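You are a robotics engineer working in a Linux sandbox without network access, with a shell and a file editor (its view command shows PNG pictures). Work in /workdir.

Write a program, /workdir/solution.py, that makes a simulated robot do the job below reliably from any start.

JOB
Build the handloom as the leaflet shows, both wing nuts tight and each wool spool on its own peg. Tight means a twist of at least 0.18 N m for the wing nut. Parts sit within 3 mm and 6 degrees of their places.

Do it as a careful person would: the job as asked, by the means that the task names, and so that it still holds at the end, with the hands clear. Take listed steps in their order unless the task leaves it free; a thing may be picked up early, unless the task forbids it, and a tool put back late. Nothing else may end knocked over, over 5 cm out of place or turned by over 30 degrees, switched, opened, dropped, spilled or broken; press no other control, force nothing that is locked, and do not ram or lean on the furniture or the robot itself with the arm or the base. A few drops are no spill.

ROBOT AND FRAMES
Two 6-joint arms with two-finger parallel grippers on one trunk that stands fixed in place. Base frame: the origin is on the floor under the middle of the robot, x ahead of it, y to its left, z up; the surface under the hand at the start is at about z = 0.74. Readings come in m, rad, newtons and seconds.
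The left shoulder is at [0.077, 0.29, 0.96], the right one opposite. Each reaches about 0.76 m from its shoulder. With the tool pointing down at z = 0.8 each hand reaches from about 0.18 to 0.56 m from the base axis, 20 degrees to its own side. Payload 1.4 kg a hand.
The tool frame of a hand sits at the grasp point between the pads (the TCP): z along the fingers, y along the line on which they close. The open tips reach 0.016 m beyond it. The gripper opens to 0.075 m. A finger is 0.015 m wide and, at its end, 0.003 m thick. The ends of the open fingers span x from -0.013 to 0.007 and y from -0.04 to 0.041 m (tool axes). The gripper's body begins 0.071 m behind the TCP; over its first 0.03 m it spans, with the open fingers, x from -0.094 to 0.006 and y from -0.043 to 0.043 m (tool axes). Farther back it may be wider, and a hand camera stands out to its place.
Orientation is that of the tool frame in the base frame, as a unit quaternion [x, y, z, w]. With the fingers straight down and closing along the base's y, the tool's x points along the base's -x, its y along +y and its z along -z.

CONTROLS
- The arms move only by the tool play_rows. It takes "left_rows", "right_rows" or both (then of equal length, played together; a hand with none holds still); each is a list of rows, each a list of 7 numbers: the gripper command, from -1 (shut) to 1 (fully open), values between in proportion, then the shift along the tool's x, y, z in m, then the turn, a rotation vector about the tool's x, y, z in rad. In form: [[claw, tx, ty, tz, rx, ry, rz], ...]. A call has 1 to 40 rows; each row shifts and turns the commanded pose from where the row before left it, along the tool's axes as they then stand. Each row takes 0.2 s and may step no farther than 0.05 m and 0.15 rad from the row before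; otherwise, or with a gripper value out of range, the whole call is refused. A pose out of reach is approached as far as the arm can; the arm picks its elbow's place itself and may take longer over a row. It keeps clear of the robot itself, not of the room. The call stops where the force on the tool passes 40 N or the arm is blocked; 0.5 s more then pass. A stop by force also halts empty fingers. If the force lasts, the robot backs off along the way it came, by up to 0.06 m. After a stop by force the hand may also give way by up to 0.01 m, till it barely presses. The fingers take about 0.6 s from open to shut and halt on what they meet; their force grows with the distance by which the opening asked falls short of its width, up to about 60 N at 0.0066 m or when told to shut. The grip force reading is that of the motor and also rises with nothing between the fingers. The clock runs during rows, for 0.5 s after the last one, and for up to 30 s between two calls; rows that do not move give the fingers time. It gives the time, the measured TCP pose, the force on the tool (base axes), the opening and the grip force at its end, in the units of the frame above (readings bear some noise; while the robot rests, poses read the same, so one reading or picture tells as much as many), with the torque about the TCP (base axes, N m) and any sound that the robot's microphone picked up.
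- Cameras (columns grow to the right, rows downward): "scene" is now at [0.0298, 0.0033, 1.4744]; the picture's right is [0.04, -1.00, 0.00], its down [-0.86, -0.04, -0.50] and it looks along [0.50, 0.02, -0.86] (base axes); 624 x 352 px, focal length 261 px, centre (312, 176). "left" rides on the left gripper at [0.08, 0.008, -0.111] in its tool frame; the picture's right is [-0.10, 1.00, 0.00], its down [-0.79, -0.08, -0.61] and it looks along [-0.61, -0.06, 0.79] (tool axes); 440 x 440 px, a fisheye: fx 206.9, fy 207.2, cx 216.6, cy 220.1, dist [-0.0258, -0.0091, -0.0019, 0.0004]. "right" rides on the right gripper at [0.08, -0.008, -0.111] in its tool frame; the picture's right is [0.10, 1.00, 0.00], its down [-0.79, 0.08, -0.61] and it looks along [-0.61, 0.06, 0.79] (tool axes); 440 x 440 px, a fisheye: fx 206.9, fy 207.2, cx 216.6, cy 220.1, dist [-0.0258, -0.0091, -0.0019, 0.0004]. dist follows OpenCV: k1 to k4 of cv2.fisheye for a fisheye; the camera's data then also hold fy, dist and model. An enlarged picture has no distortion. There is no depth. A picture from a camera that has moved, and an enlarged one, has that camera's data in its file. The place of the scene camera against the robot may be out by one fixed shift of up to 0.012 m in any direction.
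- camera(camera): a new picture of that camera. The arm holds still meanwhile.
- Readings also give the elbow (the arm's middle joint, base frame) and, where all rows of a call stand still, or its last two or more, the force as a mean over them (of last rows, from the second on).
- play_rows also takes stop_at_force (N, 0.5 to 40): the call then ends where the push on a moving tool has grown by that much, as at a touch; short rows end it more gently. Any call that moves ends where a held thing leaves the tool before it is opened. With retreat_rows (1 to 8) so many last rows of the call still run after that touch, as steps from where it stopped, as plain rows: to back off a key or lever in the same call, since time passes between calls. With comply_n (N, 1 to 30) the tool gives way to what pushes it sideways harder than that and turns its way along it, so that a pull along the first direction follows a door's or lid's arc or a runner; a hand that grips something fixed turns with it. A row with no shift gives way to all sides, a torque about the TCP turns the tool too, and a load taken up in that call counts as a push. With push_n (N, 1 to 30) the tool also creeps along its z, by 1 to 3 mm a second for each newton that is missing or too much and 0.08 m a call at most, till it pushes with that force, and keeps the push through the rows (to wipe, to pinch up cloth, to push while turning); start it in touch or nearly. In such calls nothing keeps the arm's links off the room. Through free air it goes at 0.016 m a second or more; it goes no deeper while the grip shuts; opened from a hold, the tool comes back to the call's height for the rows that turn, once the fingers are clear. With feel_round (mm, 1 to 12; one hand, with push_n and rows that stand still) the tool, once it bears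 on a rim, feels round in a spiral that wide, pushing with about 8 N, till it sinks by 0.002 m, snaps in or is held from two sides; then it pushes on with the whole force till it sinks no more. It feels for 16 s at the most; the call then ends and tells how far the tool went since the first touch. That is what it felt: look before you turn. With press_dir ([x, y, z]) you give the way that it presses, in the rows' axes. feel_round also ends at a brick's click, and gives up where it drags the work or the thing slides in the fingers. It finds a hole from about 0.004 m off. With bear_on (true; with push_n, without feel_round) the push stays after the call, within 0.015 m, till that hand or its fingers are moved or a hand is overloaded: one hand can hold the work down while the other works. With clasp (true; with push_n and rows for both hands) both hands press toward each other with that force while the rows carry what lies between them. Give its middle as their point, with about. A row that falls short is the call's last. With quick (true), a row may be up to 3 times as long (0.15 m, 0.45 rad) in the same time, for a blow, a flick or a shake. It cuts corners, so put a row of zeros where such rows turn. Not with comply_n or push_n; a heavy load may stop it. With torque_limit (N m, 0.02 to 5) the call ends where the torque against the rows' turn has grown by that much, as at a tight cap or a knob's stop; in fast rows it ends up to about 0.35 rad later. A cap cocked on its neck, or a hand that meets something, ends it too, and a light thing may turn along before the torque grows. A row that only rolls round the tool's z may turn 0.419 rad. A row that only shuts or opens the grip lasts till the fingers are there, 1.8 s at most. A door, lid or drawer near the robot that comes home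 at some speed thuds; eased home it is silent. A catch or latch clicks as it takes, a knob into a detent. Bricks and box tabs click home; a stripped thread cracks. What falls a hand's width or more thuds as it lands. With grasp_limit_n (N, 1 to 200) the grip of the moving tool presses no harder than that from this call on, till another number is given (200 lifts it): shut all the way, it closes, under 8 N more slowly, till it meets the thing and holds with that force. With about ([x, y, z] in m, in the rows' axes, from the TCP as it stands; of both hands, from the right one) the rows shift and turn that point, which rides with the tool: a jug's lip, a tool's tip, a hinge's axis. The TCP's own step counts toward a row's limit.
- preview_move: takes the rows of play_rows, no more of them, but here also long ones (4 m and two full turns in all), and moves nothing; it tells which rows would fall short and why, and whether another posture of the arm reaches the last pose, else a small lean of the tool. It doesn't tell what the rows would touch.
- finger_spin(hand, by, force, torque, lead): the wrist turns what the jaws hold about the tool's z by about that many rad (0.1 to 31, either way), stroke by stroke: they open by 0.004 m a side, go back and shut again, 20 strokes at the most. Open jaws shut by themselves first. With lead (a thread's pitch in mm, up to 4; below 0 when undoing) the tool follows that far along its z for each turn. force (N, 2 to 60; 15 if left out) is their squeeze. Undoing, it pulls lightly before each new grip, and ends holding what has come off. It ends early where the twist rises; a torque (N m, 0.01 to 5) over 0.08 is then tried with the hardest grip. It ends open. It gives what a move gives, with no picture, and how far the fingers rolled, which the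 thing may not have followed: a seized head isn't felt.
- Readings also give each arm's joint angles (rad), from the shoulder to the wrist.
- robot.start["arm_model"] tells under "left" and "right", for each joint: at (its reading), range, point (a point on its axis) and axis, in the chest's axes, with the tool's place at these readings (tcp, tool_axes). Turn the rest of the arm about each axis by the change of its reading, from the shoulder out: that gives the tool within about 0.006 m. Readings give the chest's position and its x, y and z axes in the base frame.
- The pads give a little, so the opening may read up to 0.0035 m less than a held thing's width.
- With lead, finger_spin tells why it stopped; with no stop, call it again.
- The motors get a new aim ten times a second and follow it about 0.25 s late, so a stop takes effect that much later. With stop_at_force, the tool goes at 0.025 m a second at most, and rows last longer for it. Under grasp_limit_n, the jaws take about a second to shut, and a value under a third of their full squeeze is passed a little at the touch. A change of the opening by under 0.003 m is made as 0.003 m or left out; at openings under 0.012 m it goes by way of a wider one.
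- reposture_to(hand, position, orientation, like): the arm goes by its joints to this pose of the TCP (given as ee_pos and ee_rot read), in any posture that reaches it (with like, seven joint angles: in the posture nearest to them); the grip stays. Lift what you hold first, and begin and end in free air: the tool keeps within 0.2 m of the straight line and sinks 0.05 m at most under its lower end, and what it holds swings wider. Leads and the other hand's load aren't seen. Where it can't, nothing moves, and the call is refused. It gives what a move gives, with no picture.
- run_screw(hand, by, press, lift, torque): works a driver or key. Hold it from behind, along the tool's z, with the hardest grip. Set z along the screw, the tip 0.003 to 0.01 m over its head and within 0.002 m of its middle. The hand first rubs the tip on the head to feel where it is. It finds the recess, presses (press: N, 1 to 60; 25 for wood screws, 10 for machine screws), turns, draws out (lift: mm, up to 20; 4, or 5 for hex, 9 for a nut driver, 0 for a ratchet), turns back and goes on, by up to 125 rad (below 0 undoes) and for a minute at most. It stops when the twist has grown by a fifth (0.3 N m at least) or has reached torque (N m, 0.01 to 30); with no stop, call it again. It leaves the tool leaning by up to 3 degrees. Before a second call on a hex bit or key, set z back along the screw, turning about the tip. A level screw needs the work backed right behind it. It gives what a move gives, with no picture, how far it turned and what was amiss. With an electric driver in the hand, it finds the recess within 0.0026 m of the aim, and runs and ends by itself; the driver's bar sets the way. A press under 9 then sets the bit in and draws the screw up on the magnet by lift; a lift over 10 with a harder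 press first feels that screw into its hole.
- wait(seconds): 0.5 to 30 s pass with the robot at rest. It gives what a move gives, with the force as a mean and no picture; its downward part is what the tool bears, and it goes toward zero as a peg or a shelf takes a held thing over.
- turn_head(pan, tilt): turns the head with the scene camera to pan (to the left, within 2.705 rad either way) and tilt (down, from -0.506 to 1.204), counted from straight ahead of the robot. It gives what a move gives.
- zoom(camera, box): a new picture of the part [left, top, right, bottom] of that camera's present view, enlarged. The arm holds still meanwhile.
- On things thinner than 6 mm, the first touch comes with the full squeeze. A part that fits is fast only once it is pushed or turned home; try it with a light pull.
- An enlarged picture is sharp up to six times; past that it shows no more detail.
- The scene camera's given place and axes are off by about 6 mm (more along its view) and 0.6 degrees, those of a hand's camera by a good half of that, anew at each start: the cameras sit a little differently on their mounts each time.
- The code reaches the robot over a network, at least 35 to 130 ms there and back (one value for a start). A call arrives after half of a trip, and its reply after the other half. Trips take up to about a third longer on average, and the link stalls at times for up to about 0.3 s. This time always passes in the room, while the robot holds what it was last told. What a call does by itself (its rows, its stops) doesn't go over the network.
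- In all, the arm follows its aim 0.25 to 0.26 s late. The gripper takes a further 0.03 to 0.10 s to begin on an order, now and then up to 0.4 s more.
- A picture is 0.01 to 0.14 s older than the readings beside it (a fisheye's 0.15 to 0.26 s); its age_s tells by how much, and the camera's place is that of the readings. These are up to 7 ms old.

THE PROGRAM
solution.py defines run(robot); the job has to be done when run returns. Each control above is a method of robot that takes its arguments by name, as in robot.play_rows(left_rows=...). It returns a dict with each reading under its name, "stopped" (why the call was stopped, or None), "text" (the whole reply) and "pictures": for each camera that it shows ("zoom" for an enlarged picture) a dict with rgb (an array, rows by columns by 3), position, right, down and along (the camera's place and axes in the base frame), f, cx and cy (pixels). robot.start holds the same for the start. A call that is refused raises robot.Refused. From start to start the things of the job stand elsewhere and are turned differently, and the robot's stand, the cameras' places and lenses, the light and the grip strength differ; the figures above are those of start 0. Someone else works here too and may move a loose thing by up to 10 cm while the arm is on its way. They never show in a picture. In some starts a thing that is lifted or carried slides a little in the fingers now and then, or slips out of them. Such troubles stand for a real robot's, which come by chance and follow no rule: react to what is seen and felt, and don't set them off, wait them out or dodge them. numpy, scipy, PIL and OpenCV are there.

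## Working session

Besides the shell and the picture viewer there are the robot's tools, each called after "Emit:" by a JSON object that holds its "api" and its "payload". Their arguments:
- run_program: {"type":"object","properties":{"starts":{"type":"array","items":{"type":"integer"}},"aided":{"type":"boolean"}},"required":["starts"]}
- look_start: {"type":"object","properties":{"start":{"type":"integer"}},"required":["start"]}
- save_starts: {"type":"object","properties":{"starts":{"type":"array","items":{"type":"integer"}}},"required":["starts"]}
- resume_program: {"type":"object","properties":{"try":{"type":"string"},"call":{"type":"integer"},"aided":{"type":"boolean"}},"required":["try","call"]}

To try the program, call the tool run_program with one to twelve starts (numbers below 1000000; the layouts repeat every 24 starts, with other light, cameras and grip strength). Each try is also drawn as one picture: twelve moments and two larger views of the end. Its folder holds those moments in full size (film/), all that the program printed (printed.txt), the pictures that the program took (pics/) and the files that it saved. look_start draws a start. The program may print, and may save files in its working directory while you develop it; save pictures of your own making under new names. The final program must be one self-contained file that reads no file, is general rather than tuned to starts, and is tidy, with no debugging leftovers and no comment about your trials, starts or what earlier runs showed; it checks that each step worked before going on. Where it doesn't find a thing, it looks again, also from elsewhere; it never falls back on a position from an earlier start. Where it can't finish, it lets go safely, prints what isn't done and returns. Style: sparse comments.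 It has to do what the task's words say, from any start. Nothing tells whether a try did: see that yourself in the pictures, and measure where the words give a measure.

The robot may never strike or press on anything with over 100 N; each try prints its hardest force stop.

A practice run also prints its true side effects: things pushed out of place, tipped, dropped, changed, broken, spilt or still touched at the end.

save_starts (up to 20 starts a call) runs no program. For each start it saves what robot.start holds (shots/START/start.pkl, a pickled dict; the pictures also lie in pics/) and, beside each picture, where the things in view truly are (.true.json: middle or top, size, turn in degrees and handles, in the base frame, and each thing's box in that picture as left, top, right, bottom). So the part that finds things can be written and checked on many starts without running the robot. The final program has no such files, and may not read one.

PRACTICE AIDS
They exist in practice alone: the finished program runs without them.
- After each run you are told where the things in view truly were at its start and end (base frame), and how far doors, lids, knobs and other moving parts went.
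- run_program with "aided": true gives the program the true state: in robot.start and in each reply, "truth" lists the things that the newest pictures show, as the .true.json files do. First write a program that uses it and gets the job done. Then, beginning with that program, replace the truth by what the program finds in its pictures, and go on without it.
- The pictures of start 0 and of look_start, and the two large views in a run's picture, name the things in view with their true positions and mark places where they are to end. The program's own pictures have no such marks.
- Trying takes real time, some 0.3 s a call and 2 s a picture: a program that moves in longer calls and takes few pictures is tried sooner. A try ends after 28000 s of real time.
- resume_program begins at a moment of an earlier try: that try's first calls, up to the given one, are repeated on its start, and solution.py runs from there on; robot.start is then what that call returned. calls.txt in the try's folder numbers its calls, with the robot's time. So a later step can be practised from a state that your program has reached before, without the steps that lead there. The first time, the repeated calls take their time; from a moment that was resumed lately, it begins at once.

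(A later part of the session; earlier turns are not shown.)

```bash
cd /workdir; awk '$1>=52 && $1<=90' runs/021_start0/log.txt | sed -e 's/base [0-9]*\/[0-9.]* d\[[^]]*\]//' -e 's/agree//' -e 's/gap.*//' | cut -c1-170 | grep -v steer
```

```text
52   move r 9 miss [-0.2 -0.7 -1.  -0.6  0.3 -0.1] F [2.0, 1.22, 1.67] 
54 look r  0.91 tool [-0.1  0.1  0.3 -0.  -0.1  0.1]  held 294/0.92 d[-0.1  0.1  0.3  0.1 -0.2  0.3] est-true [-0.8  1.9 -1.1] tilt 0.5/1 2.1s
55   move r 10 miss [-0.  -0.2 -4.5 -0.3  0.4 -0.3] F [4.17, 3.49, 2.9] 
57 look r  0.93 tool [-0.  -0.  -0.5 -0.   0.  -0. ]  held 315/0.93 d[-0.   0.   0.  -0.2 -0.1 -0.2] est-true [-0.7  1.3 -1. ] tilt 0.5/1 2.1s
58   move r 10 miss [-0.6 -0.5 -3.1 -0.2  0.5  0.2] F [1.36, 0.41, 0.75] 
60 look r  0.92 tool [-0.   0.   0.1 -0.  -0.   0. ]  held 311/0.93 d[ 0.  0.  0.  0. -0.  0.] est-true [-0.4  1.4 -1.1] tilt 0.5/1 2.4s
61   move r 10 miss [ 0.6 -0.7 -1.8 -0.3  0.1 -0.2] F [4.85, 3.66, 1.37] 
63 look r  0.92 tool [-0.2  0.  -0.2 -0.   0.  -0. ]  held 311/0.93 d[-0.   0.1  0.  -0.  -0.  -0. ] est-true [-0.1  1.9 -1. ] tilt 0.3/1 2.2s
64   move r 10 miss [-0.5  0.5 -2.1  0.1 -0.  -0.1] F [4.34, 3.54, 1.38] 
66 look r  0.91 tool [ 0.   0.1  0.1  0.  -0.  -0. ]  held 315/0.91 d[-0.  0.  0. -0. -0.  0.] est-true [-0.5  1.1 -1.1] tilt 0.1/1 2.0s
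67   move r 19 miss [ 0.3  0.4  2.3  0.3 -0.1  0.2] F [1.95, 1.22, 0.7] 
69 look r  0.93 tool [-0.1 -0.1  0.1 -0.   0.  -0. ]  held 290/0.94 d[-0.1  0.2 -0.8 -0.1 -0.1 -0.1] est-true [ 0.1  1.  -0.8] tilt 0.5/1 2.2s
69 gate 20.0 17.178097572098096
70   move r 10 miss [ 0.2 -0.1  2.   0.1 -0.2  0.1] F [0.47, -0.76, -0.15] 
72 look r  0.91 tool [ 0.1  0.   0.1  0.  -0.   0. ]  held 315/0.94 d[-0.1  0.1  0.2 -0.  -0.1  0. ] est-true [-0.7  0.8 -1. ] tilt 0.4/1 2.2s
73   move r 9 miss [ 0.2 -0.8  3.2  0.2 -0.2  0.1] F [1.81, 0.67, 1.78] 
75 look r  0.91 tool [ 0.2 -0.1  0.1  0.  -0.  -0. ]  held 316/0.93 d[ 0.1  0.  -1.6  0.   0.2  0. ] est-true [-0.7 -0.2  0.6] tilt 0.2/1 2.6s
76   move r 9 miss [-0.3  0.2  1.2  0.3  0.  -0. ] F [2.0, 1.07, 1.63] 
78 look r  0.91 tool [ 0.1  0.1  0.1  0.  -0.  -0. ]  held 319/0.95 d[ 0.   0.  -0.4 -0.   0.1 -0. ] est-true [-0.6  0.3  1.5] tilt 0.2/1 2.0s
79   move r 9 miss [-0.4  1.5  2.4  0.3  0.   0.1] F [-1.88, -3.54, -0.66] 
81 look r  0.92 tool [-0.1  0.1 -0.1  0.   0.   0. ]  held 322/0.95 d[ 0.   0.  -0.4  0.   0.1  0. ] est-true [-0.6 -0.2  1.8] tilt 0.2/1 2.1s
82   move r 9 miss [-0.6 -0.3 -3.2 -0.4  0.1 -0.2] F [0.52, -0.19, 0.96] 
84 look r  0.93 tool [-0.  -0.2  0.1 -0.   0.  -0. ]  held 313/0.95 d[-0.1 -0.1 -0.2  0.  -0.  -0. ] est-true [0.1 0.2 1.9] tilt 0.3/1 1.9s
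85   move r 19 miss [ 0.4 -0.2 -0.6 -0.   0.1  0. ] F [3.1, 2.7, 1.59] 
87 look r  0.94 tool [-0.1  0.2 -0.3 -0.   0.   0. ]  held 294/0.95 d[-0.   0.1  0.6 -0.1  0.1 -0. ] est-true [-0.1  0.9  1.6] tilt 0.2/1 2.4s
87 gate 20.0 12.48625560248573
88   move r 6 miss [ 0.2  0.3  4.1 -0.   0.1 -0. ] F [3.45, 2.7, 4.64] 
90 look r  0.93 tool [-0.1 -0.1  0.1 -0.  -0.   0. ]  held 298/0.94 d[ 0.8  0.1  0.9 -0.  -0.1  0. ] est-true [-0.1 -0.2  0.1] tilt 0.2/1 2.3s
90 down [-0.08 -0.51 -0.08]
```

```bash
cd /workdir && ls && wc -l src/*.py hook.py dev.py x/*.py && cat mk.sh && cat src/a_geom.py src/b_kit.py
```

```text
__pycache__
crop.py
dev.py
dimfit.py
hook.py
kin.py
mk.sh
mont.py
mos
mosaic.py
old
pics
py
runs
shots
solution.py
src
start0
tab.py
v
x
  172 src/a_geom.py
   79 src/b_kit.py
  247 src/c_vision.py
  237 src/d_arm.py
  110 src/e_plan.py
  110 src/f_cell.py
   51 src/g_parts.py
  115 src/h_job.py
  121 hook.py
   41 dev.py
    8 x/e1.py
   36 x/e2.py
   16 x/e3.py
   20 x/e4.py
 1363 total
#!/bin/bash
# mk.sh [experiment.py]: solution.py = src + hooks + experiment
cd /workdir; if [ -n "$1" ]; then cat src/*.py hook.py $1 > solution.py; else cat src/*.py > solution.py; fi; python3 -m py_compile solution.py && wc -l solution.py
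import itertools

import cv2
import numpy as np
from scipy.sparse.csgraph import dijkstra
from scipy.spatial import ConvexHull
from scipy.spatial.transform import Rotation

MM = 1e-3
DEG = np.pi / 180
EX, EY, EZ = np.eye(3)


# ---------------------------------------------------------------- poses

def skew(v):
    return np.cross(np.eye(3), np.asarray(v, float)[..., None, :])


def rot(v):
    a = np.linalg.norm(v, axis=-1)[..., None, None] + 1e-12
    K = skew(v) / a
    return np.eye(3) + np.sin(a) * K + (1 - np.cos(a)) * K @ K


def rotvec(R):
    return Rotation.from_matrix(R).as_rotvec()


def pose(p=(0, 0, 0), R=None, yaw=0.0):
    R = rot(np.multiply.outer(yaw, EZ)) if R is None else R
    T = np.zeros(np.broadcast_shapes(np.shape(p)[:-1], R.shape[:-2]) + (4, 4))
    T[..., :3, :3], T[..., :3, 3], T[..., 3, 3] = R, p, 1
    return T


def inv(T):
    R = T[..., :3, :3].swapaxes(-1, -2)
    return pose(-(R @ T[..., :3, 3:])[..., 0], R)


def apply(T, P):
    return np.asarray(P) @ T[:3, :3].T + T[:3, 3]


def moved(T, d):
    """T shifted by d[:3] and turned about its own origin by d[3:], in world axes."""
    return pose(T[..., :3, 3] + d[..., :3], rot(d[..., 3:]) @ T[..., :3, :3])


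def between(A, B):
    turn = rotvec(B[..., :3, :3] @ A[..., :3, :3].swapaxes(-1, -2))
    return np.concatenate([B[..., :3, 3] - A[..., :3, 3], turn], -1)


def turned(axis, angle, about=(0, 0, 0)):
    R = rot(np.multiply.outer(angle, axis))
    return pose(about - R @ about, R)


def raised(T, dz):
    return pose(np.multiply.outer(dz, EZ)) @ T


def yaw_of(T):
    return np.arctan2(T[1, 0], T[0, 0])


def tilt_of(T):
    return np.arccos(np.clip(T[2, 2], -1, 1))


def wrap(a, period=2 * np.pi):
    return (a + period / 2) % period - period / 2


def norm(v):
    return float(np.linalg.norm(v))


# ---------------------------------------------------------------- shapes (sizes in mm)

def box(x0, x1, y0, y1, z0, z1):
    return np.array(list(itertools.product((x0, x1), (y0, y1), (z0, z1))), float)


def squares(*profile):
    return np.vstack([box(-side / 2, side / 2, -side / 2, side / 2, z, z)[::2] for side, z in profile])


def lathe(profile, x=0.0, y=0.0, n=24):
    a = np.arange(n) * 2 * np.pi / n
    return np.vstack([np.c_[x + r * np.cos(a), y + r * np.sin(a), np.full(n, z)] for r, z in profile])


def pierced(x0, x1, y0, y1, z0, z1, hx, hys, side):
    """A slab with square holes in a row along y, as boxes."""
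    h = side / 2
    cuts = [y0] + [y + s for y in hys for s in (-h, h)] + [y1]
    return ([box(x0, hx - h, y0, y1, z0, z1), box(hx + h, x1, y0, y1, z0, z1)]
            + [box(hx - h, hx + h, a, b, z0, z1) for a, b in zip(cuts[::2], cuts[1::2])])


class Shape:
    """A union of convex solids, with points along the edges that a camera can see."""

    def __init__(self, solids, rims=(), step=1.5, hidden=(), skin=None, grow=0.0):
        planes, edges, faces = [], [], []
        for k, pts in enumerate(list(solids) + list(hidden)):
            hull = ConvexHull(pts * MM)
            eq = hull.equations
            planes.append(eq[np.unique(eq.round(5) + 0.0, axis=0, return_index=True)[1]])
            faces += list(hull.points[hull.simplices])
            for i, near in enumerate(hull.neighbors if k < len(solids) else ()):
                for j in near:
                    if j > i and eq[i, :3] @ eq[j, :3] < 0.9999:
                        a, b = hull.points[np.intersect1d(hull.simplices[i], hull.simplices[j])]
                        edges.append((a, b, eq[i, :3], eq[j, :3]))
        for x, y, z, r in rims:
            ring = lathe([(r, z)], x, y) * MM
            edges += [(a, b, EZ, EZ) for a, b in zip(ring, np.roll(ring, 1, 0))]
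        self.planes, self.grow = np.vstack(planes), grow * MM
        self.first = np.cumsum([0] + [len(p) for p in planes[:-1]])
        self.corners = np.vstack(list(solids) + list(hidden)) * MM
        self.middle = (self.corners.min(0) + self.corners.max(0)) / 2
        self.half = self.corners.max(0) - self.middle
        self.radius = np.linalg.norm(self.corners - self.middle, axis=1).max()
        if skin:
            self.skin = self.cover(faces, skin * MM)
        rows = []
        for a, b, n1, n2 in edges:
            n = max(1, round(norm(b - a) / (step * MM)))
            rows += [np.r_[a + (b - a) * (i + 0.5) / n, (b - a) / n, n1, n2] for i in range(n)]
        P, T, N1, N2 = np.split(np.array(rows).reshape(-1, 12), 4, axis=1)
        cos = (N1 * N2).sum(1)
        rim = cos > 0.9999
        side1, side2, beyond = (self.distance(P + d * 2e-4) < 0 for d in (N1 - N2, N2 - N1, N1 + N2))
        hollow = beyond & (side1 != side2) & (abs(cos) < 0.1)
        N1, N2 = np.where((hollow & side1)[:, None], -N1, N1), np.where((hollow & side2)[:, None], -N2, N2)
        keep = rim | hollow | ~(side1 | side2 | beyond)
        self.P, self.T, self.N1, self.N2 = P[keep], T[keep], N1[keep], N2[keep]
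        self.rim, self.hollow, self.sharp = rim[keep], hollow[keep], cos[keep] < 0.6
        self.rank = np.arange(len(self.P)) * 0.6180339887 % 1

    def cover(self, faces, step):
        """Points about a step apart all over the faces."""
        P = [self.corners]
        for face in faces:
            n = int(2 * np.ptp(face, axis=0).max() / step) + 1
            a, b = np.array(np.triu_indices(n + 1)) / n
            P.append(np.c_[a, b - a, 1 - b] @ face)
        P = np.vstack(P)
        P = P[np.unique(np.rint((P - self.middle) / step), axis=0, return_index=True)[1]]
        return P[self.distance(P) > -0.5 * MM]

    def distance(self, P):
        """A lower bound on the distance of points (in the shape's frame) from it."""
        d = P @ self.planes[:, :3].T + self.planes[:, 3]
        return np.maximum.reduceat(d, self.first, axis=1).min(1)

    def hides(self, eye, P, grow=0.0):
        d = P - eye
        t = np.clip(d @ (self.middle - eye) / (d * d).sum(1), 0, 1)
        near = np.flatnonzero(np.linalg.norm(eye + t[:, None] * d - self.middle, axis=1) < self.radius + grow)
        out = np.zeros(len(P), bool)
        if len(near):
            rate = d[near] @ self.planes[:, :3].T
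            t = (grow - self.planes[:, :3] @ eye - self.planes[:, 3]) / np.where(abs(rate) < 1e-12, 1e-12, rate)
            enter = np.maximum.reduceat(np.where(rate < 0, t, 0), self.first, axis=1)
            leave = np.minimum.reduceat(np.where(rate >= 0, t, 1), self.first, axis=1)
            out[near] = (enter < leave).any(1)
        return out


# ---------------------------------------------------------------- the kit
# Each part's frame has z up and x away from the robot, as it stands in the finished loom.

TABLE, FLOOR = 0.74, 0.746
POSTS, PEGS = (-100, 100), (-99, -33, 33, 99)


def kit_shapes():
    def section(side, z0, z1):
        return squares((side, z0), (side, z1 - 1.5), (side - 2.1, z1))

    def prong(back, face):
        return np.vstack([box(back, face, -8, 8, 7.4, 18.1), box(back, face + 1.6 * np.sign(back - face), -8, 8, 7.4, 20.7)])

    def bar(half):
        return lathe([(4.7, -half), (4.7, half)], n=16)

    a = np.arange(16) * np.pi / 8
    oval = np.c_[9 * np.cos(a), 5.25 * np.sin(a)] @ rot(EZ * 54 * DEG)[:2, :2].T + [13.2, 10.7]
    wing = np.vstack([np.c_[oval[:, 0], np.full(16, y), oval[:, 1]] for y in (-1.8, 1.8)])
    slope = rot(EY * 30 * DEG)
    return {
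        "base": Shape(pierced(-75, 75, -135, 135, 0, 25.7, 40, POSTS, 16.8)
                      + [lathe([(3.9, 25.7), (3.9, 54.5), (2.6, 55.8)], -46.1, y) for y in PEGS]),
        "post": Shape([squares((13.8, 0), (15.8, 1.5), (15.8, 19.6)), section(25.7, 19.6, 33.7), section(21, 33.7, 104),
                       section(15.7, 104, 168), lathe([(3.9, 168), (3.9, 196.8), (3, 198)])], step=1, skin=4),
        "lower beam": Shape(pierced(-17, 17, -125, 125, 0, 21.7, 0, POSTS, 22.6), skin=6),
        "top beam": Shape([box(-17, 17, -125, 125, 0, 15.8)], [(0, y, 15.8, 5.1) for y in POSTS], skin=6),
        "bracket": Shape(pierced(-15.9, 15.9, -15.9, 15.9, 0, 15.6, 0, (0,), 16.8)
                         + [box(-50, -15.9, -8, 8, 0, 7.4), prong(-22.2, -27.3), prong(-50, -43.3)], step=1, skin=4),
        "rod": Shape([lathe([(6, -125), (7, -124), (7, 124), (6, 125)])[:, [1, 2, 0]]], skin=5),
        "spool": Shape([lathe([(14.3, 1.9), (18.6, 8), (18.6, 42), (14.3, 48.1)], n=32), lathe([(14, 0), (14, 50)], n=32)],
                       [(0, 0, 48.9, 4.6)], step=1, skin=5),
        "nut": Shape([lathe([(8.6, 0), (8.6, 10.7)]), wing, wing * [-1, 1, 1]], [(0, 0, 10.7, 4.3)], step=1, skin=3),
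        "tray": Shape([box(25.2, 144.9, -222, -178.1, 6, 26.4)] + [box(28, 139.6, y - 4.8, y + 4.8, 6, 13.5) for y in (-75, 75)]
                      + [box(x - 4.7, x + 4.7, -333, -307, 6, 15.3) for x in (-75.5, 75.5)], step=2),
        "rim": Shape([bar(335)[:, [0, 2, 1]] + [x, 0, 9.1] for x in (-170.8, 170.8)]
                     + [bar(140)[:, [2, 0, 1]] + [0, y, 9.1] for y in (-366, 366)], step=5,
                     hidden=[box(-172, 172, -367, 367, 0, 6)]
                     + [box(x - 12, x + 12, y - 12, y + 12, 0, 13) for x in (-160, 160) for y in (-355, 355)]),
        "leaflet": Shape([box(0, 2, -211, 211, 3, 303) @ slope.T, box(-0.6, 0, -163, -38.5, 14, 82.5) @ slope.T], step=3,
                         hidden=[np.vstack([box(20, 195, -205, 205, 0, 1), box(150, 151, -205, 205, 240, 241)])]),
    }


SHAPES = kit_shapes()


# ---------------------------------------------------------------- the robot's shape

def finger(side):
    def section(z, x, inner, outer, taper=0.0):
        return np.array([[6.2 - (z - 14) / 55, inner, z], [6.2 - (z - 14) / 55, outer, z],
                         [x, inner * 0.65, z], [x, outer - taper, z]]) * [1, side, 1]

    cuts = [section(14, -5.3, 0, 2.8, 1.1), section(-12.5, -29, 1.4, 7.2, 0.9), section(-28, -43, 2.7, 13.3, 0.7),
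            section(-48, -66, 4, 25), section(-56, -94, 4, 29), section(-74, -94, 4, 29)]
    pieces = [np.vstack(pair) for pair in zip(cuts, cuts[1:])]
    return (Shape(pieces[:2], step=0.7, skin=2.5, grow=0.8), Shape([], hidden=pieces[2:], skin=7, grow=2))


def hand(side):
    """The gripper's body, and its camera, which sits towards `side` of the tool's y."""
    body = [box(-94, 6, -45, 45, -91, -66), lathe([(30, -91), (30, -200)], -44, 0, 12), box(-95, -70, -17, 17, -121, -91)]
    cube = box(-11, 11, -11, 11, -24, -2) @ rot(EY * -38 * DEG).T + [80, 8 * side, -111]
    stalk = np.vstack([box(-20, -19, -4, 4, -130, -120), box(80, 81, 8 * side - 4, 8 * side + 4, -127, -118)])
    return Shape([], hidden=body, skin=8, grow=2), Shape([], hidden=[cube, stalk], skin=5, grow=2)


# Upper arm, forearm and wrist, from the shoulder, with the upper arm upright and the rest level.
LINKS = [Shape([], hidden=solids, skin=18, grow=10) for solids in (
    [box(-15, 55, -38, 38, 140, 300)],
    [box(-15, 70, -38, 38, 230, 355), box(60, 290, -32, 32, 294, 356)],
    [box(240, 345, -38, 38, 290, 358), box(295, 373, -33, 33, 355, 422)])]
FINGERS = {side: finger(side) for side in (1, -1)}
STAND = Shape([], hidden=[box(-300, 160, -425, 425, 700, 893)] + [lathe([(68, 880), (68, 1010)], 60, y, 12) for y in (-300, 300)])
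TABLETOP = Shape([], hidden=[box(150, 1000, -800, 800, 700, TABLE / MM)])
```

```bash
cd /workdir && cat src/c_vision.py src/d_arm.py
```

```text
# ---------------------------------------------------------------- pictures and model fitting

class Node:
    """A frame in the world model; it may carry a shape and ride on another node."""

    def __init__(self, name, T, shape=None, parent=None):
        self.name, self.shape, self.parent = name, shape, parent
        self.T, self.points, self.match = T, 0.0, 0.0

    @property
    def T(self):
        return self.local if self.parent is None else self.parent.T @ self.local

    @T.setter
    def T(self, T):
        self.local = T if self.parent is None else inv(self.parent.T) @ T

    def ride(self, parent):
        T = self.T
        self.parent = parent
        self.T = T

    def chain(self):
        return [self] + (self.parent.chain() if self.parent else [])

    @property
    def p(self):
        return self.T[:3, 3]


def camera_pose(pic):
    axes = np.c_[pic["right"], pic["down"], pic["along"]]
    return pose(pic["position"], Rotation.from_matrix(axes).as_matrix())


class View:
    """A picture, taken from the node `eye`."""

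    def __init__(self, pic, eye):
        self.eye = eye
        self.rgb = np.asarray(pic["rgb"], np.float32)
        self.f = np.array([pic["f"], pic.get("fy", pic["f"])])
        self.c = np.array([pic["cx"], pic["cy"]]) - 0.5
        self.dist = pic.get("dist")
        self.size = np.array(self.rgb.shape[1::-1])
        self.maps = {}

    def project(self, P):
        C = apply(inv(self.eye.T), P)
        if self.dist is None:
            return C[..., :2] / np.maximum(C[..., 2:], 1e-3) * self.f + self.c
        r = np.linalg.norm(C[..., :2], axis=-1, keepdims=True) + 1e-12
        a = np.arctan2(r, C[..., 2:])
        a2 = np.minimum(a, 1.3) ** 2
        return C[..., :2] / r * a * np.polyval(np.r_[self.dist[::-1], 1], a2) * self.f + self.c

    def slope(self, P):
        """Pixels and their derivative by the points' places."""
        uv = self.project(P)
        return uv, np.stack([self.project(P + e * 1e-5) - uv for e in np.eye(3)], -1) * 1e5

    def ray(self, uv):
        xy = (np.asarray(uv, float) - self.c) / self.f
        if self.dist is not None:
            r = np.linalg.norm(xy, axis=-1, keepdims=True) + 1e-12
            a = r
            for _ in range(6):
                a = r / np.polyval(np.r_[self.dist[::-1], 1], a * a)
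            xy = xy / r * np.tan(a)
        return np.concatenate([xy, np.ones_like(xy[..., :1])], -1) @ self.eye.T[:3, :3].T

    def on_level(self, uv, z):
        d = self.ray(uv)
        return self.eye.p + d * (z - self.eye.p[2]) / d[..., 2:]

    def inside(self, uv, margin=4):
        ok = ((uv > margin) & (uv < self.size - 1 - margin)).all(-1)
        if self.dist is not None:
            ok &= np.linalg.norm(uv - self.size / 2, axis=-1) < self.size[0] / 2 - 6 - margin
        return ok

    def sample(self, uv, image=None):
        uv = np.asarray(uv, np.float32)
        flat = uv.reshape(-1, 2)
        grid = np.resize(flat, ((len(flat) + 999) // 1000, 1000, 2))
        out = cv2.remap(self.rgb if image is None else image, grid, None, cv2.INTER_LINEAR,
                        borderMode=cv2.BORDER_REPLICATE)
        return out.reshape(grid.shape[0] * 1000, -1)[:len(flat)].reshape(uv.shape[:-1] + (-1,))

    def edge_map(self, slack):
        """Edge strength for eight directions, spread over `slack` pixels."""
        if slack not in self.maps:
            img = cv2.GaussianBlur(self.rgb, (0, 0), 0.9)
            level = img.mean(2) + 40
            gx, gy = (cv2.Sobel(img, cv2.CV_32F, a, 1 - a) / 8 for a in (1, 0))
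            disc = cv2.getStructuringElement(cv2.MORPH_ELLIPSE, (2 * slack + 1,) * 2)
            layers = []
            for a in np.arange(8) * np.pi / 8:
                c, s = np.float32(np.cos(a)), np.float32(np.sin(a))
                g = np.linalg.norm(gx * c + gy * s, axis=2) - 1.5 * np.linalg.norm(gy * c - gx * s, axis=2)
                g = np.tanh(np.maximum(g / level - 0.015, 0) / 0.08)
                layers.append(cv2.GaussianBlur(cv2.dilate(g, disc), (0, 0), 0.5 * slack + 0.5))
            self.maps[slack] = np.array(layers)
        return self.maps[slack]


def outline(view, nodes, blockers=(), spacing=4.0):
    """The visible edge points of nodes: per node, local points, tangents and weights."""
    out = []
    eye = view.eye.p
    for node in nodes:
        s, T = node.shape, node.T
        sight = apply(inv(T), eye) - s.P
        sight /= np.linalg.norm(sight, axis=1, keepdims=True)
        f1, f2 = (sight * s.N1).sum(1), (sight * s.N2).sum(1)
        contour = (f1 * f2 < 0) & ~s.hollow
        i = np.flatnonzero(contour | ((s.sharp | s.rim) & (np.minimum(f1, f2) > 0.05)))
        uv = view.project(apply(T, s.P[i]))
        length = np.linalg.norm(view.project(apply(T, s.P[i] + s.T[i])) - uv, axis=1)
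        i = i[view.inside(uv) & (s.rank[i] < length / spacing)]
        P = apply(T, s.P[i] + np.where(s.rim[i, None], 1e-3, 3e-4) * (s.N1[i] + s.N2[i] + sight[i]))
        for other in {node, *blockers}:
            if len(i):
                back = inv(other.T)
                seen = ~other.shape.hides(apply(back, eye), apply(back, P), other.shape.grow * (other is not node))
                i, P = i[seen], P[seen]
        if len(i):
            out.append((node, s.P[i], s.T[i], np.where(contour[i] | s.rim[i], 1.0, 0.5)))
    return out


def image_edges(view, P, T):
    uv, J = view.slope(P)
    t = np.einsum("nij,nj->ni", J, T)
    t /= np.linalg.norm(t, axis=1, keepdims=True) + 1e-12
    return uv, J, t, t[:, ::-1] * [-1, 1]


def nearest_edge(view, uv, t, n, reach):
    """Offset along n, in pixels, of the best edge within reach, and how clear it is."""
    s = np.arange(-int(reach) - 3, int(reach) + 4)
    at = uv[:, None, None] + s[:, None, None] * n[:, None, None] + np.array([-1.5, 0, 1.5])[:, None] * t[:, None, None]
    line = view.sample(at).mean(2)
    g = np.linalg.norm(line[:, 2:] - line[:, :-2], axis=2) / 2
    lo, mid, hi = g[:, :-2], g[:, 1:-1], g[:, 2:]
    clear = np.tanh(np.maximum(mid / (line[:, 2:-2].mean(2) + 40) - 0.015, 0) / 0.1)
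    at = s[2:-2] + 0.5 * (hi - lo) / np.maximum(2 * mid - lo - hi, 1e-6)
    merit = ((mid >= lo) & (mid > hi)) * clear * np.exp(-0.5 * np.minimum(abs(at) / (0.7 * reach), 9) ** 2)
    pick = np.arange(len(uv)), merit.argmax(1)
    found = merit[pick] > 0.03
    return np.where(found, at[pick], 0), found * clear[pick]


def spread(xy, z, tilt, yaw):
    """Standard deviations of a pose: mm and degrees."""
    return np.array([xy * MM, xy * MM, z * MM, tilt * DEG, tilt * DEG, yaw * DEG])


def fit(views, nodes, free, blockers=(), reaches=(5, 3, 2, 1.5), trust=None):
    """Move the `free` nodes (node: deviations, or a 6 x k basis) till the nodes' edges lie on the pictures'.

    Each node seen gets the number of its visible edge points and the share that match; gives the free ones' covariances.
    """
    order = sorted(free, key=lambda n: len(n.chain()))
    basis = [np.diag(free[n]) if np.ndim(free[n]) == 1 else free[n] for n in order]
    ends = np.cumsum([0] + [b.shape[1] for b in basis])
    x = np.zeros(ends[-1])
    H = np.eye(len(x))
    for node in nodes:
        node.points = node.match = 0.0
    for turn, reach in enumerate(reaches):
        if turn in (0, 2):
            seen = [(v, *o) for v in views for o in outline(v, nodes, blockers)]
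        if not seen:
            break
        rows, gaps, weights, owners = [], [], [], []
        for view, node, P, T, w in seen:
            P = apply(node.T, P)
            uv, J, t, n = image_edges(view, P, T @ node.T[:3, :3].T)
            gap, clear = nearest_edge(view, uv, t, n, reach)
            g = np.einsum("ni,nij->nj", n, J)
            A = np.zeros((len(P), len(x)))
            for k, other in enumerate(order):
                sign = (other in node.chain()) - (other in view.eye.chain())
                if sign:
                    A[:, ends[k]:ends[k + 1]] = sign * np.c_[g, np.cross(P - other.p, g)] @ basis[k]
            floor = (trust or {}).get(node, 0.15 * MM) * np.linalg.norm(g, axis=1)
            rows.append(A)
            gaps.append(gap)
            weights.append(w * clear / (0.4 ** 2 + floor ** 2) / 3)
            owners.append((node, w, clear, np.maximum(1.2, 2.5 * floor)))
        A, gap, w = np.vstack(rows), np.concatenate(gaps), np.concatenate(weights)
        dx = np.zeros_like(x)
        for scale in (reach, reach, 0.6 * reach, 0.4 * reach, 0.4 * reach):
            ww = w / (1 + ((gap - A @ dx) / scale) ** 2) ** 2
            H = A.T @ (A * ww[:, None]) + np.eye(len(x))
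            dx = np.linalg.solve(H, A.T @ (ww * gap) - x)
        x += dx
        for k, node in enumerate(order):
            node.T = moved(node.T, basis[k] @ dx[ends[k]:ends[k + 1]])
        sums = {}
        left = np.split(abs(gap - A @ dx), np.cumsum([len(g) for g in gaps])[:-1])
        for (node, w, clear, near), r in zip(owners, left):
            sums[node] = sums.get(node, 0) + np.array([w.sum(), w[(r < near) & (clear > 0.15)].sum()])
        for node, (points, good) in sums.items():
            node.points, node.match = points, good / points
    cov = np.linalg.inv(H)
    return {node: b @ cov[i:j, i:j] @ b.T for node, b, i, j in zip(order, basis, ends, ends[1:])}


def agreement(nodes):
    return sum(n.points * n.match for n in nodes) / (sum(n.points for n in nodes) + 10)


def freedom(frame, node, sizes):
    """A basis for the node's motion along and about the axes of a frame, in mm and degrees."""
    R, arm = frame[:3, :3], node.p - frame[:3, 3]
    return np.block([[R * MM, -skew(arm) @ R * DEG], [0 * R, R * DEG]]) * sizes


def sweep(view, nodes, mover, steps, blockers=(), slack=2, about=None, most=350):
    """Try the steps (n x 6) on `mover`, about a point; score how well the nodes' edges meet the picture's."""
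    seen = outline(view, nodes, blockers)
    if not seen:
        return np.zeros(len(steps))
    P = np.vstack([apply(node.T, P) for node, P, _, _ in seen])
    T = np.vstack([T @ node.T[:3, :3].T for node, _, T, _ in seen])
    w = np.concatenate([o[3] for o in seen])
    pick = np.unique(np.linspace(0, len(P) - 1, most).astype(int))
    P, T, w = P[pick], T[pick], w[pick]
    uv, J, _, n = image_edges(view, P, T)
    arm = P - (mover.p if about is None else about)
    J = np.concatenate([J, np.cross(arm[:, None], J)], 2) * (-1 if mover in view.eye.chain() else 1)
    at = np.rint(uv + (steps @ J.reshape(-1, 6).T).reshape(len(steps), -1, 2)).astype(int).clip(0, view.size - 1)
    layer = np.rint(np.arctan2(n[:, 1], n[:, 0]) * 8 / np.pi).astype(int) % 8
    return view.edge_map(slack)[layer, at[..., 1], at[..., 0]] @ w / w.sum()


def grid(*axes):
    return np.stack(np.meshgrid(*axes, indexing="ij"), -1).reshape(-1, len(axes))


def span(half, step):
    n = int(round(half / step))
    return np.arange(-n, n + 1) * step


# ---------------------------------------------------------------- the arms

JOINTS = [0, 1, 3, 4, 5, 6]
LEVEL = np.array([0, 0, np.pi / 2, 0, np.pi / 2, 0])
FRICTION = np.array([0.005, 0.011, 0.007, 0.008, 0.0055, 0.006])
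FULL_GAP = 0.075
PAD = np.array([0.4, 0, 8.5]) * MM


class Chain:
    """Kinematics of one arm, with a running estimate of how the true tool lies off the joint readings."""

    def __init__(self, model, chest):
        self.zero, self.points = np.array(model["at"])[JOINTS], np.array(model["point"])[JOINTS] + chest
        self.axes = np.array(model["axis"])[JOINTS]
        self.axes /= np.linalg.norm(self.axes, axis=1, keepdims=True)
        self.low, self.high = np.array(model["range"])[JOINTS].T + [[0.14], [-0.14]] * np.array([1, 1, 1, 0.3, 1, 1])
        self.tip = pose(model["tcp"] + chest, Rotation.from_matrix(np.transpose(model["tool_axes"])).as_matrix())
        _, tip, self.points, axes = self.unfold(LEVEL)
        self.zero, self.axes, self.tip = LEVEL, np.rint(axes), pose(tip[:3, 3], np.rint(tip[:3, :3]))
        self.points[:, 1] = self.tip[1, 3] = self.points[0, 1]
        self.shoulder = np.r_[self.points[0, :2], self.points[1, 2]]
        self.wrist = np.r_[self.points[4, :2], self.points[5, 2]]
        self.mean = np.zeros(42)
        self.cov, self.travel = np.eye(42), 0.0

    def unfold(self, q):
        """Each link's motion from the zero posture, the tool's pose, and the joints' places and axes."""
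        links, points, axes = [pose(np.zeros(np.shape(q)[:-1] + (3,)))], [], []
        for j, (point, axis) in enumerate(zip(self.points, self.axes)):
            points.append(links[-1][..., :3, :3] @ point + links[-1][..., :3, 3])
            axes.append(links[-1][..., :3, :3] @ axis)
            links.append(links[-1] @ turned(axis, q[..., j] - self.zero[j], point))
        return links[1:], links[-1] @ self.tip, np.stack(points, -2), np.stack(axes, -2)

    def jacobian(self, q):
        _, T, points, axes = self.unfold(q)
        return np.concatenate([np.cross(axes, T[..., None, :3, 3] - points), axes], -1).swapaxes(-1, -2)

    def joints(self, T):
        """The elbow-up posture for a tool pose as read, and the room in rad that it leaves to the nearest limit."""
        G = T @ inv(self.tip)
        W = G[..., :3, :3] @ self.wrist + G[..., :3, 3] - self.shoulder
        swing = np.arctan2(W[..., 1], W[..., 0])
        M = rot(np.multiply.outer(-swing, EZ)) @ G[..., :3, :3]
        dip = np.arctan2(-M[..., 2, 0], M[..., 0, 0])
        dip = wrap(dip - 1) + 1
        upper, fore = self.points[2] - self.points[1], self.points[3] - self.points[2]
        a, b, last = upper[2], np.hypot(fore[0], fore[2]), self.wrist[0] - self.points[3, 0]
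        x = np.hypot(W[..., 0], W[..., 1]) - (self.points[1] - self.shoulder)[0] - last * np.cos(dip)
        z = W[..., 2] + last * np.sin(dip)
        span = np.hypot(x, z)
        lean = np.arctan2(x, z) - np.arccos(np.clip((a * a + span ** 2 - b * b) / (2 * a * span), -1, 1))
        droop = np.arctan2(a * np.cos(lean) - z, x - a * np.sin(lean)) + np.arctan2(fore[2], fore[0])
        q = LEVEL + np.stack([swing * self.axes[0, 2], lean, droop - lean, dip - droop,
                              np.arcsin(np.clip(M[..., 1, 0], -1, 1)) * self.axes[4, 2],
                              np.arctan2(-M[..., 1, 2], M[..., 1, 1]) * self.axes[5, 0]], -1)
        room = np.minimum(np.minimum(q - self.low, self.high - q).min(-1), 8 * (a + b - span - 0.004))
        return q, room

    def features(self, q):
        """The tool's pose as read, and how each unknown of the error model shifts and turns it."""
        _, T, points, axes = self.unfold(q)
        p, R = T[..., :3, 3], T[..., :3, :3]
        J = np.concatenate([np.cross(axes, p[..., None, :] - points), axes], -1).swapaxes(-1, -2)
        masses = ((1.4, (points[..., 1, :] + points[..., 2, :]) / 2, 1), (1.0, (points[..., 2, :] + points[..., 3, :]) / 2, 2),
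                  (0.45, points[..., 4, :], 3), (0.4, points[..., 5, :], 4), (0.6, p + R @ [-0.04, 0, -0.1], 5))
        load = sum(9.81 * m * (np.arange(6) <= j) * (axes * np.cross(EZ, at[..., None, :] - points)).sum(-1)
                   for m, at, j in masses)
        world, mount = np.zeros_like(J) + np.eye(6), np.zeros_like(J)
        world[..., :3, 3:] = -skew(p - [0.3, 0, 0.8])
        mount[..., :3, :3] = mount[..., 3:, 3:] = R
        by_joint = (np.full(6, 0.03), load * [0.005, 0.005, 0.005, 0.02, 0.02, 0.02], np.tanh(load / 0.05) * 0.005,
                    (q - [0.4, 0.5, 1.4, 0.8, 1.57, 0]) * 0.008)
        return T, np.concatenate([J * k[..., None, :] for k in by_joint]
                                 + [world * spread(12, 5, 0.3, 0.7), mount * spread(1, 1, 0.25, 0.25),
                                    J * 0.002 + np.diag(spread(0.3, 0.3, 0, 0))], -1)

    def tool_at(self, q):
        T, F = self.features(q)
        return moved(T, F @ self.mean)

    def solve(self, T):
        """Joint readings that bring the true tool to T, and their room."""
        q, room = self.joints(T)
        for _ in range(2):
            q, room = self.joints(moved(T, -self.features(q)[1] @ self.mean))
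        return q, room

    def forget(self):
        """The last six unknowns hold only near one posture."""
        keep = np.r_[np.ones(36), np.full(6, np.exp(-0.1 - self.travel / 0.5))]
        self.travel = 0.0
        self.mean *= keep
        self.cov = self.cov * np.outer(keep, keep) + np.diag(1 - keep ** 2 + 1e-5)

    def doubt(self, q):
        F = self.features(q)[1]
        return np.linalg.cholesky(F @ self.cov @ F.T)

    def learn(self, q, T, cov):
        """Take in that the tool was seen at T, with this covariance left."""
        read, F = self.features(q)
        before = F @ self.cov @ F.T
        gain = self.cov @ F.T @ np.linalg.inv(before)
        self.mean += gain @ (between(read, T) - F @ self.mean)
        self.cov += gain @ (cov - before) @ gain.T


class Setback(Exception):
    """A step did not go as planned."""


class Arm(Chain):
    def __init__(self, robot, side):
        start = robot.start
        super().__init__(start["arm_model"][side], np.array(start["chest position"]))
        self.robot, self.side, self.out = robot, side, 1 if side == "left" else -1
        self.q = np.array(start["arm_model"][side]["at"])[JOINTS]
        self.gap = start[side + "_finger_gap"]
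        self.claw, self.held, self.grasp = 1.0, None, None
        self.aim, self.lag = self.unfold(self.q)[1], np.outer([-1, 1], FRICTION)
        self.mount = inv(self.aim) @ camera_pose(start["pictures"][side])
        self.tool = Node("tool", self.aim)
        self.eye = Node("camera", self.aim @ self.mount, parent=self.tool)
        self.shell = hand(self.out)
        self.body = [Node("arm", T, shape, self.tool) for shape, T, _ in self.pieces(self.q, self.gap)]
        self.tips = self.body[:2]

    def pieces(self, q, gap):
        """The arm's solids in postures q: shape, poses and the margin to keep round each."""
        links, T = self.unfold(q)[0], self.tool_at(q)
        jaws = {side: T @ pose(np.multiply.outer(side * gap / 2, EY)) for side in (1, -1)}
        return ([(FINGERS[side][k], jaws[side], 3 * k * MM) for k in (0, 1) for side in jaws]
                + [(shape, T, 3 * MM) for shape in self.shell]
                + [(shape, link @ pose(self.shoulder), 8 * MM) for shape, link in zip(LINKS, links[1:])])

    def update(self, q):
        self.travel += norm(q - self.q)
        self.q = q
        self.tool.T = self.tool_at(q)
        for node, (_, T, _) in zip(self.body, self.pieces(q, self.gap)):
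            node.T = T

    def read(self, reply):
        self.gap = reply[self.side + "_finger_gap"]
        self.reply = reply
        T = pose(reply[self.side + "_ee_pos"], Rotation.from_quat(reply[self.side + "_ee_rot"]).as_matrix())
        self.update(self.joints(T)[0])
        return reply

    def play(self, aims, **options):
        """Send the tool through poses, given as the arm reads them."""
        for first in range(0, len(aims), 40):
            rows = []
            for T in aims[first:first + 40]:
                step = inv(self.aim) @ T
                shift, turn = step[:3, 3].round(4), rotvec(step[:3, :3]).round(3)
                rows.append([self.claw] + shift.tolist() + turn.tolist())
                self.aim = self.aim @ pose(shift, rot(turn))
            reply = self.read(self.robot.play_rows(**{self.side + "_rows": rows}, **options))
            if reply["stopped"]:
                self.aim = self.unfold(self.q)[1]
                return reply["stopped"]
        return None

    def follow(self, path, **options):
        """Take the joints through postures, each one's aim running ahead by the lag that its friction causes."""
        last, lead, aims = self.q, self.joints(self.aim)[0] - self.q, []
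        for before, q in zip([self.q] + list(path), path):
            going = abs(q - last) > 0.0015
            ahead = np.where(going, np.where(q > last, self.lag[1], self.lag[0]), lead)
            if abs(ahead - lead).max() > 0.004:
                aims.append(before + ahead)
            last, lead = np.where(going, q, last), ahead
            aims.append(q + lead)
        why = self.play(list(self.unfold(np.array(aims + aims[-1:] * 2))[1]), **options)
        if why or abs(self.q - path[-1]).max() > 0.15:
            raise Setback("the %s arm fell short: %s" % (self.side, why))

    def steps(self, a, b, step):
        """Postures from a to b that move the tool by no more than a step each."""
        T = self.unfold(np.linspace(a, b, 9))[1]
        d = between(T[:-1], T[1:])
        most = max(np.linalg.norm(d[:, :3], axis=1).max() / step, np.linalg.norm(d[:, 3:], axis=1).max() / min(8 * step, 0.1))
        return list(np.linspace(a, b, int(8 * most) + 2)[1:])

    def line(self, A, B, step):
        """Postures that take the true tool straight from A to B."""
        d = between(A, B)
        n = int(max(norm(d[:3]) / step, norm(d[3:]) / min(8 * step, 0.1))) + 1
        Q, room = self.solve(moved(A, np.linspace(0, d, n + 1)[1:]))
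        if room.min() < -0.12:
            raise Setback("out of the %s arm's reach" % self.side)
        return list(Q)

    def glide(self, *poses, step=0.008, **options):
        poses = [self.tool.T, *poses]
        self.follow([q for A, B in zip(poses, poses[1:]) for q in self.line(A, B, step)], **options)

    def approach(self, T, back, beyond=None):
        """Come to T from `back` away with a run-up in every joint, which makes the stop repeatable; perhaps go on."""
        start = pose(back) @ T
        Q = np.array([self.solve(start)[0]] + self.line(start, T, 0.0012))
        way = np.where(Q[-1] - Q[0] < -0.003, -1, 1)
        spare = 0.007 * np.clip(np.linspace(1, -0.6, len(Q)), 0, 1)[:, None]
        Q = Q[-1] - way * np.maximum(way * (Q[-1] - Q), spare)
        path = self.line(self.tool.T, start, 0.008)[:-1] + [Q[0]] * 2 + list(Q[1:])
        self.follow(path + (self.line(T, beyond, 0.0012) if beyond is not None else []))
        if beyond is None:
            miss = 0.8 * (Q[-1] - self.q).clip(-0.02, 0.02)
            self.lag += np.where(np.outer([-1, 1], way) > 0, miss, 0.5 * miss)

    def jaws(self, gap, rows=3, **options):
        self.claw = float(np.clip(2 * gap / FULL_GAP - 1, -1, 1))
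        return self.play([self.aim] * rows, **options)

    def flatten(self):
        """The pads keep the held part centred and square; it can only slide and swing in their plane."""
        slid = pose(-PAD) @ self.held.local @ self.grasp @ pose(PAD)
        slid = pose(slid[:3, 3] * [1, 0, 1], rot(rotvec(slid[:3, :3]) * EY))
        self.held.local = pose(PAD) @ slid @ pose(-PAD) @ inv(self.grasp)

    def pictures(self, *foci):
        """A view from the hand's camera, and an enlarged one round each set of points."""
        pic = self.robot.camera(camera=self.side)["pictures"][self.side]
        self.update(self.joints(camera_pose(pic) @ inv(self.mount))[0])
        views = [View(pic, self.eye)]
        for focus in foci:
            uv = views[0].project(focus).clip(40, 400)
            half = np.clip(np.ptp(uv, axis=0).max() / 2 + 10, 45, 120)
            middle = ((uv.min(0) + uv.max(0)) / 2).clip(25 + half, 415 - half)
            frame = np.r_[middle - half, middle + half].astype(int).tolist()
            views.append(View(self.robot.zoom(camera=self.side, box=frame)["pictures"]["zoom"], self.eye))
        return views
```

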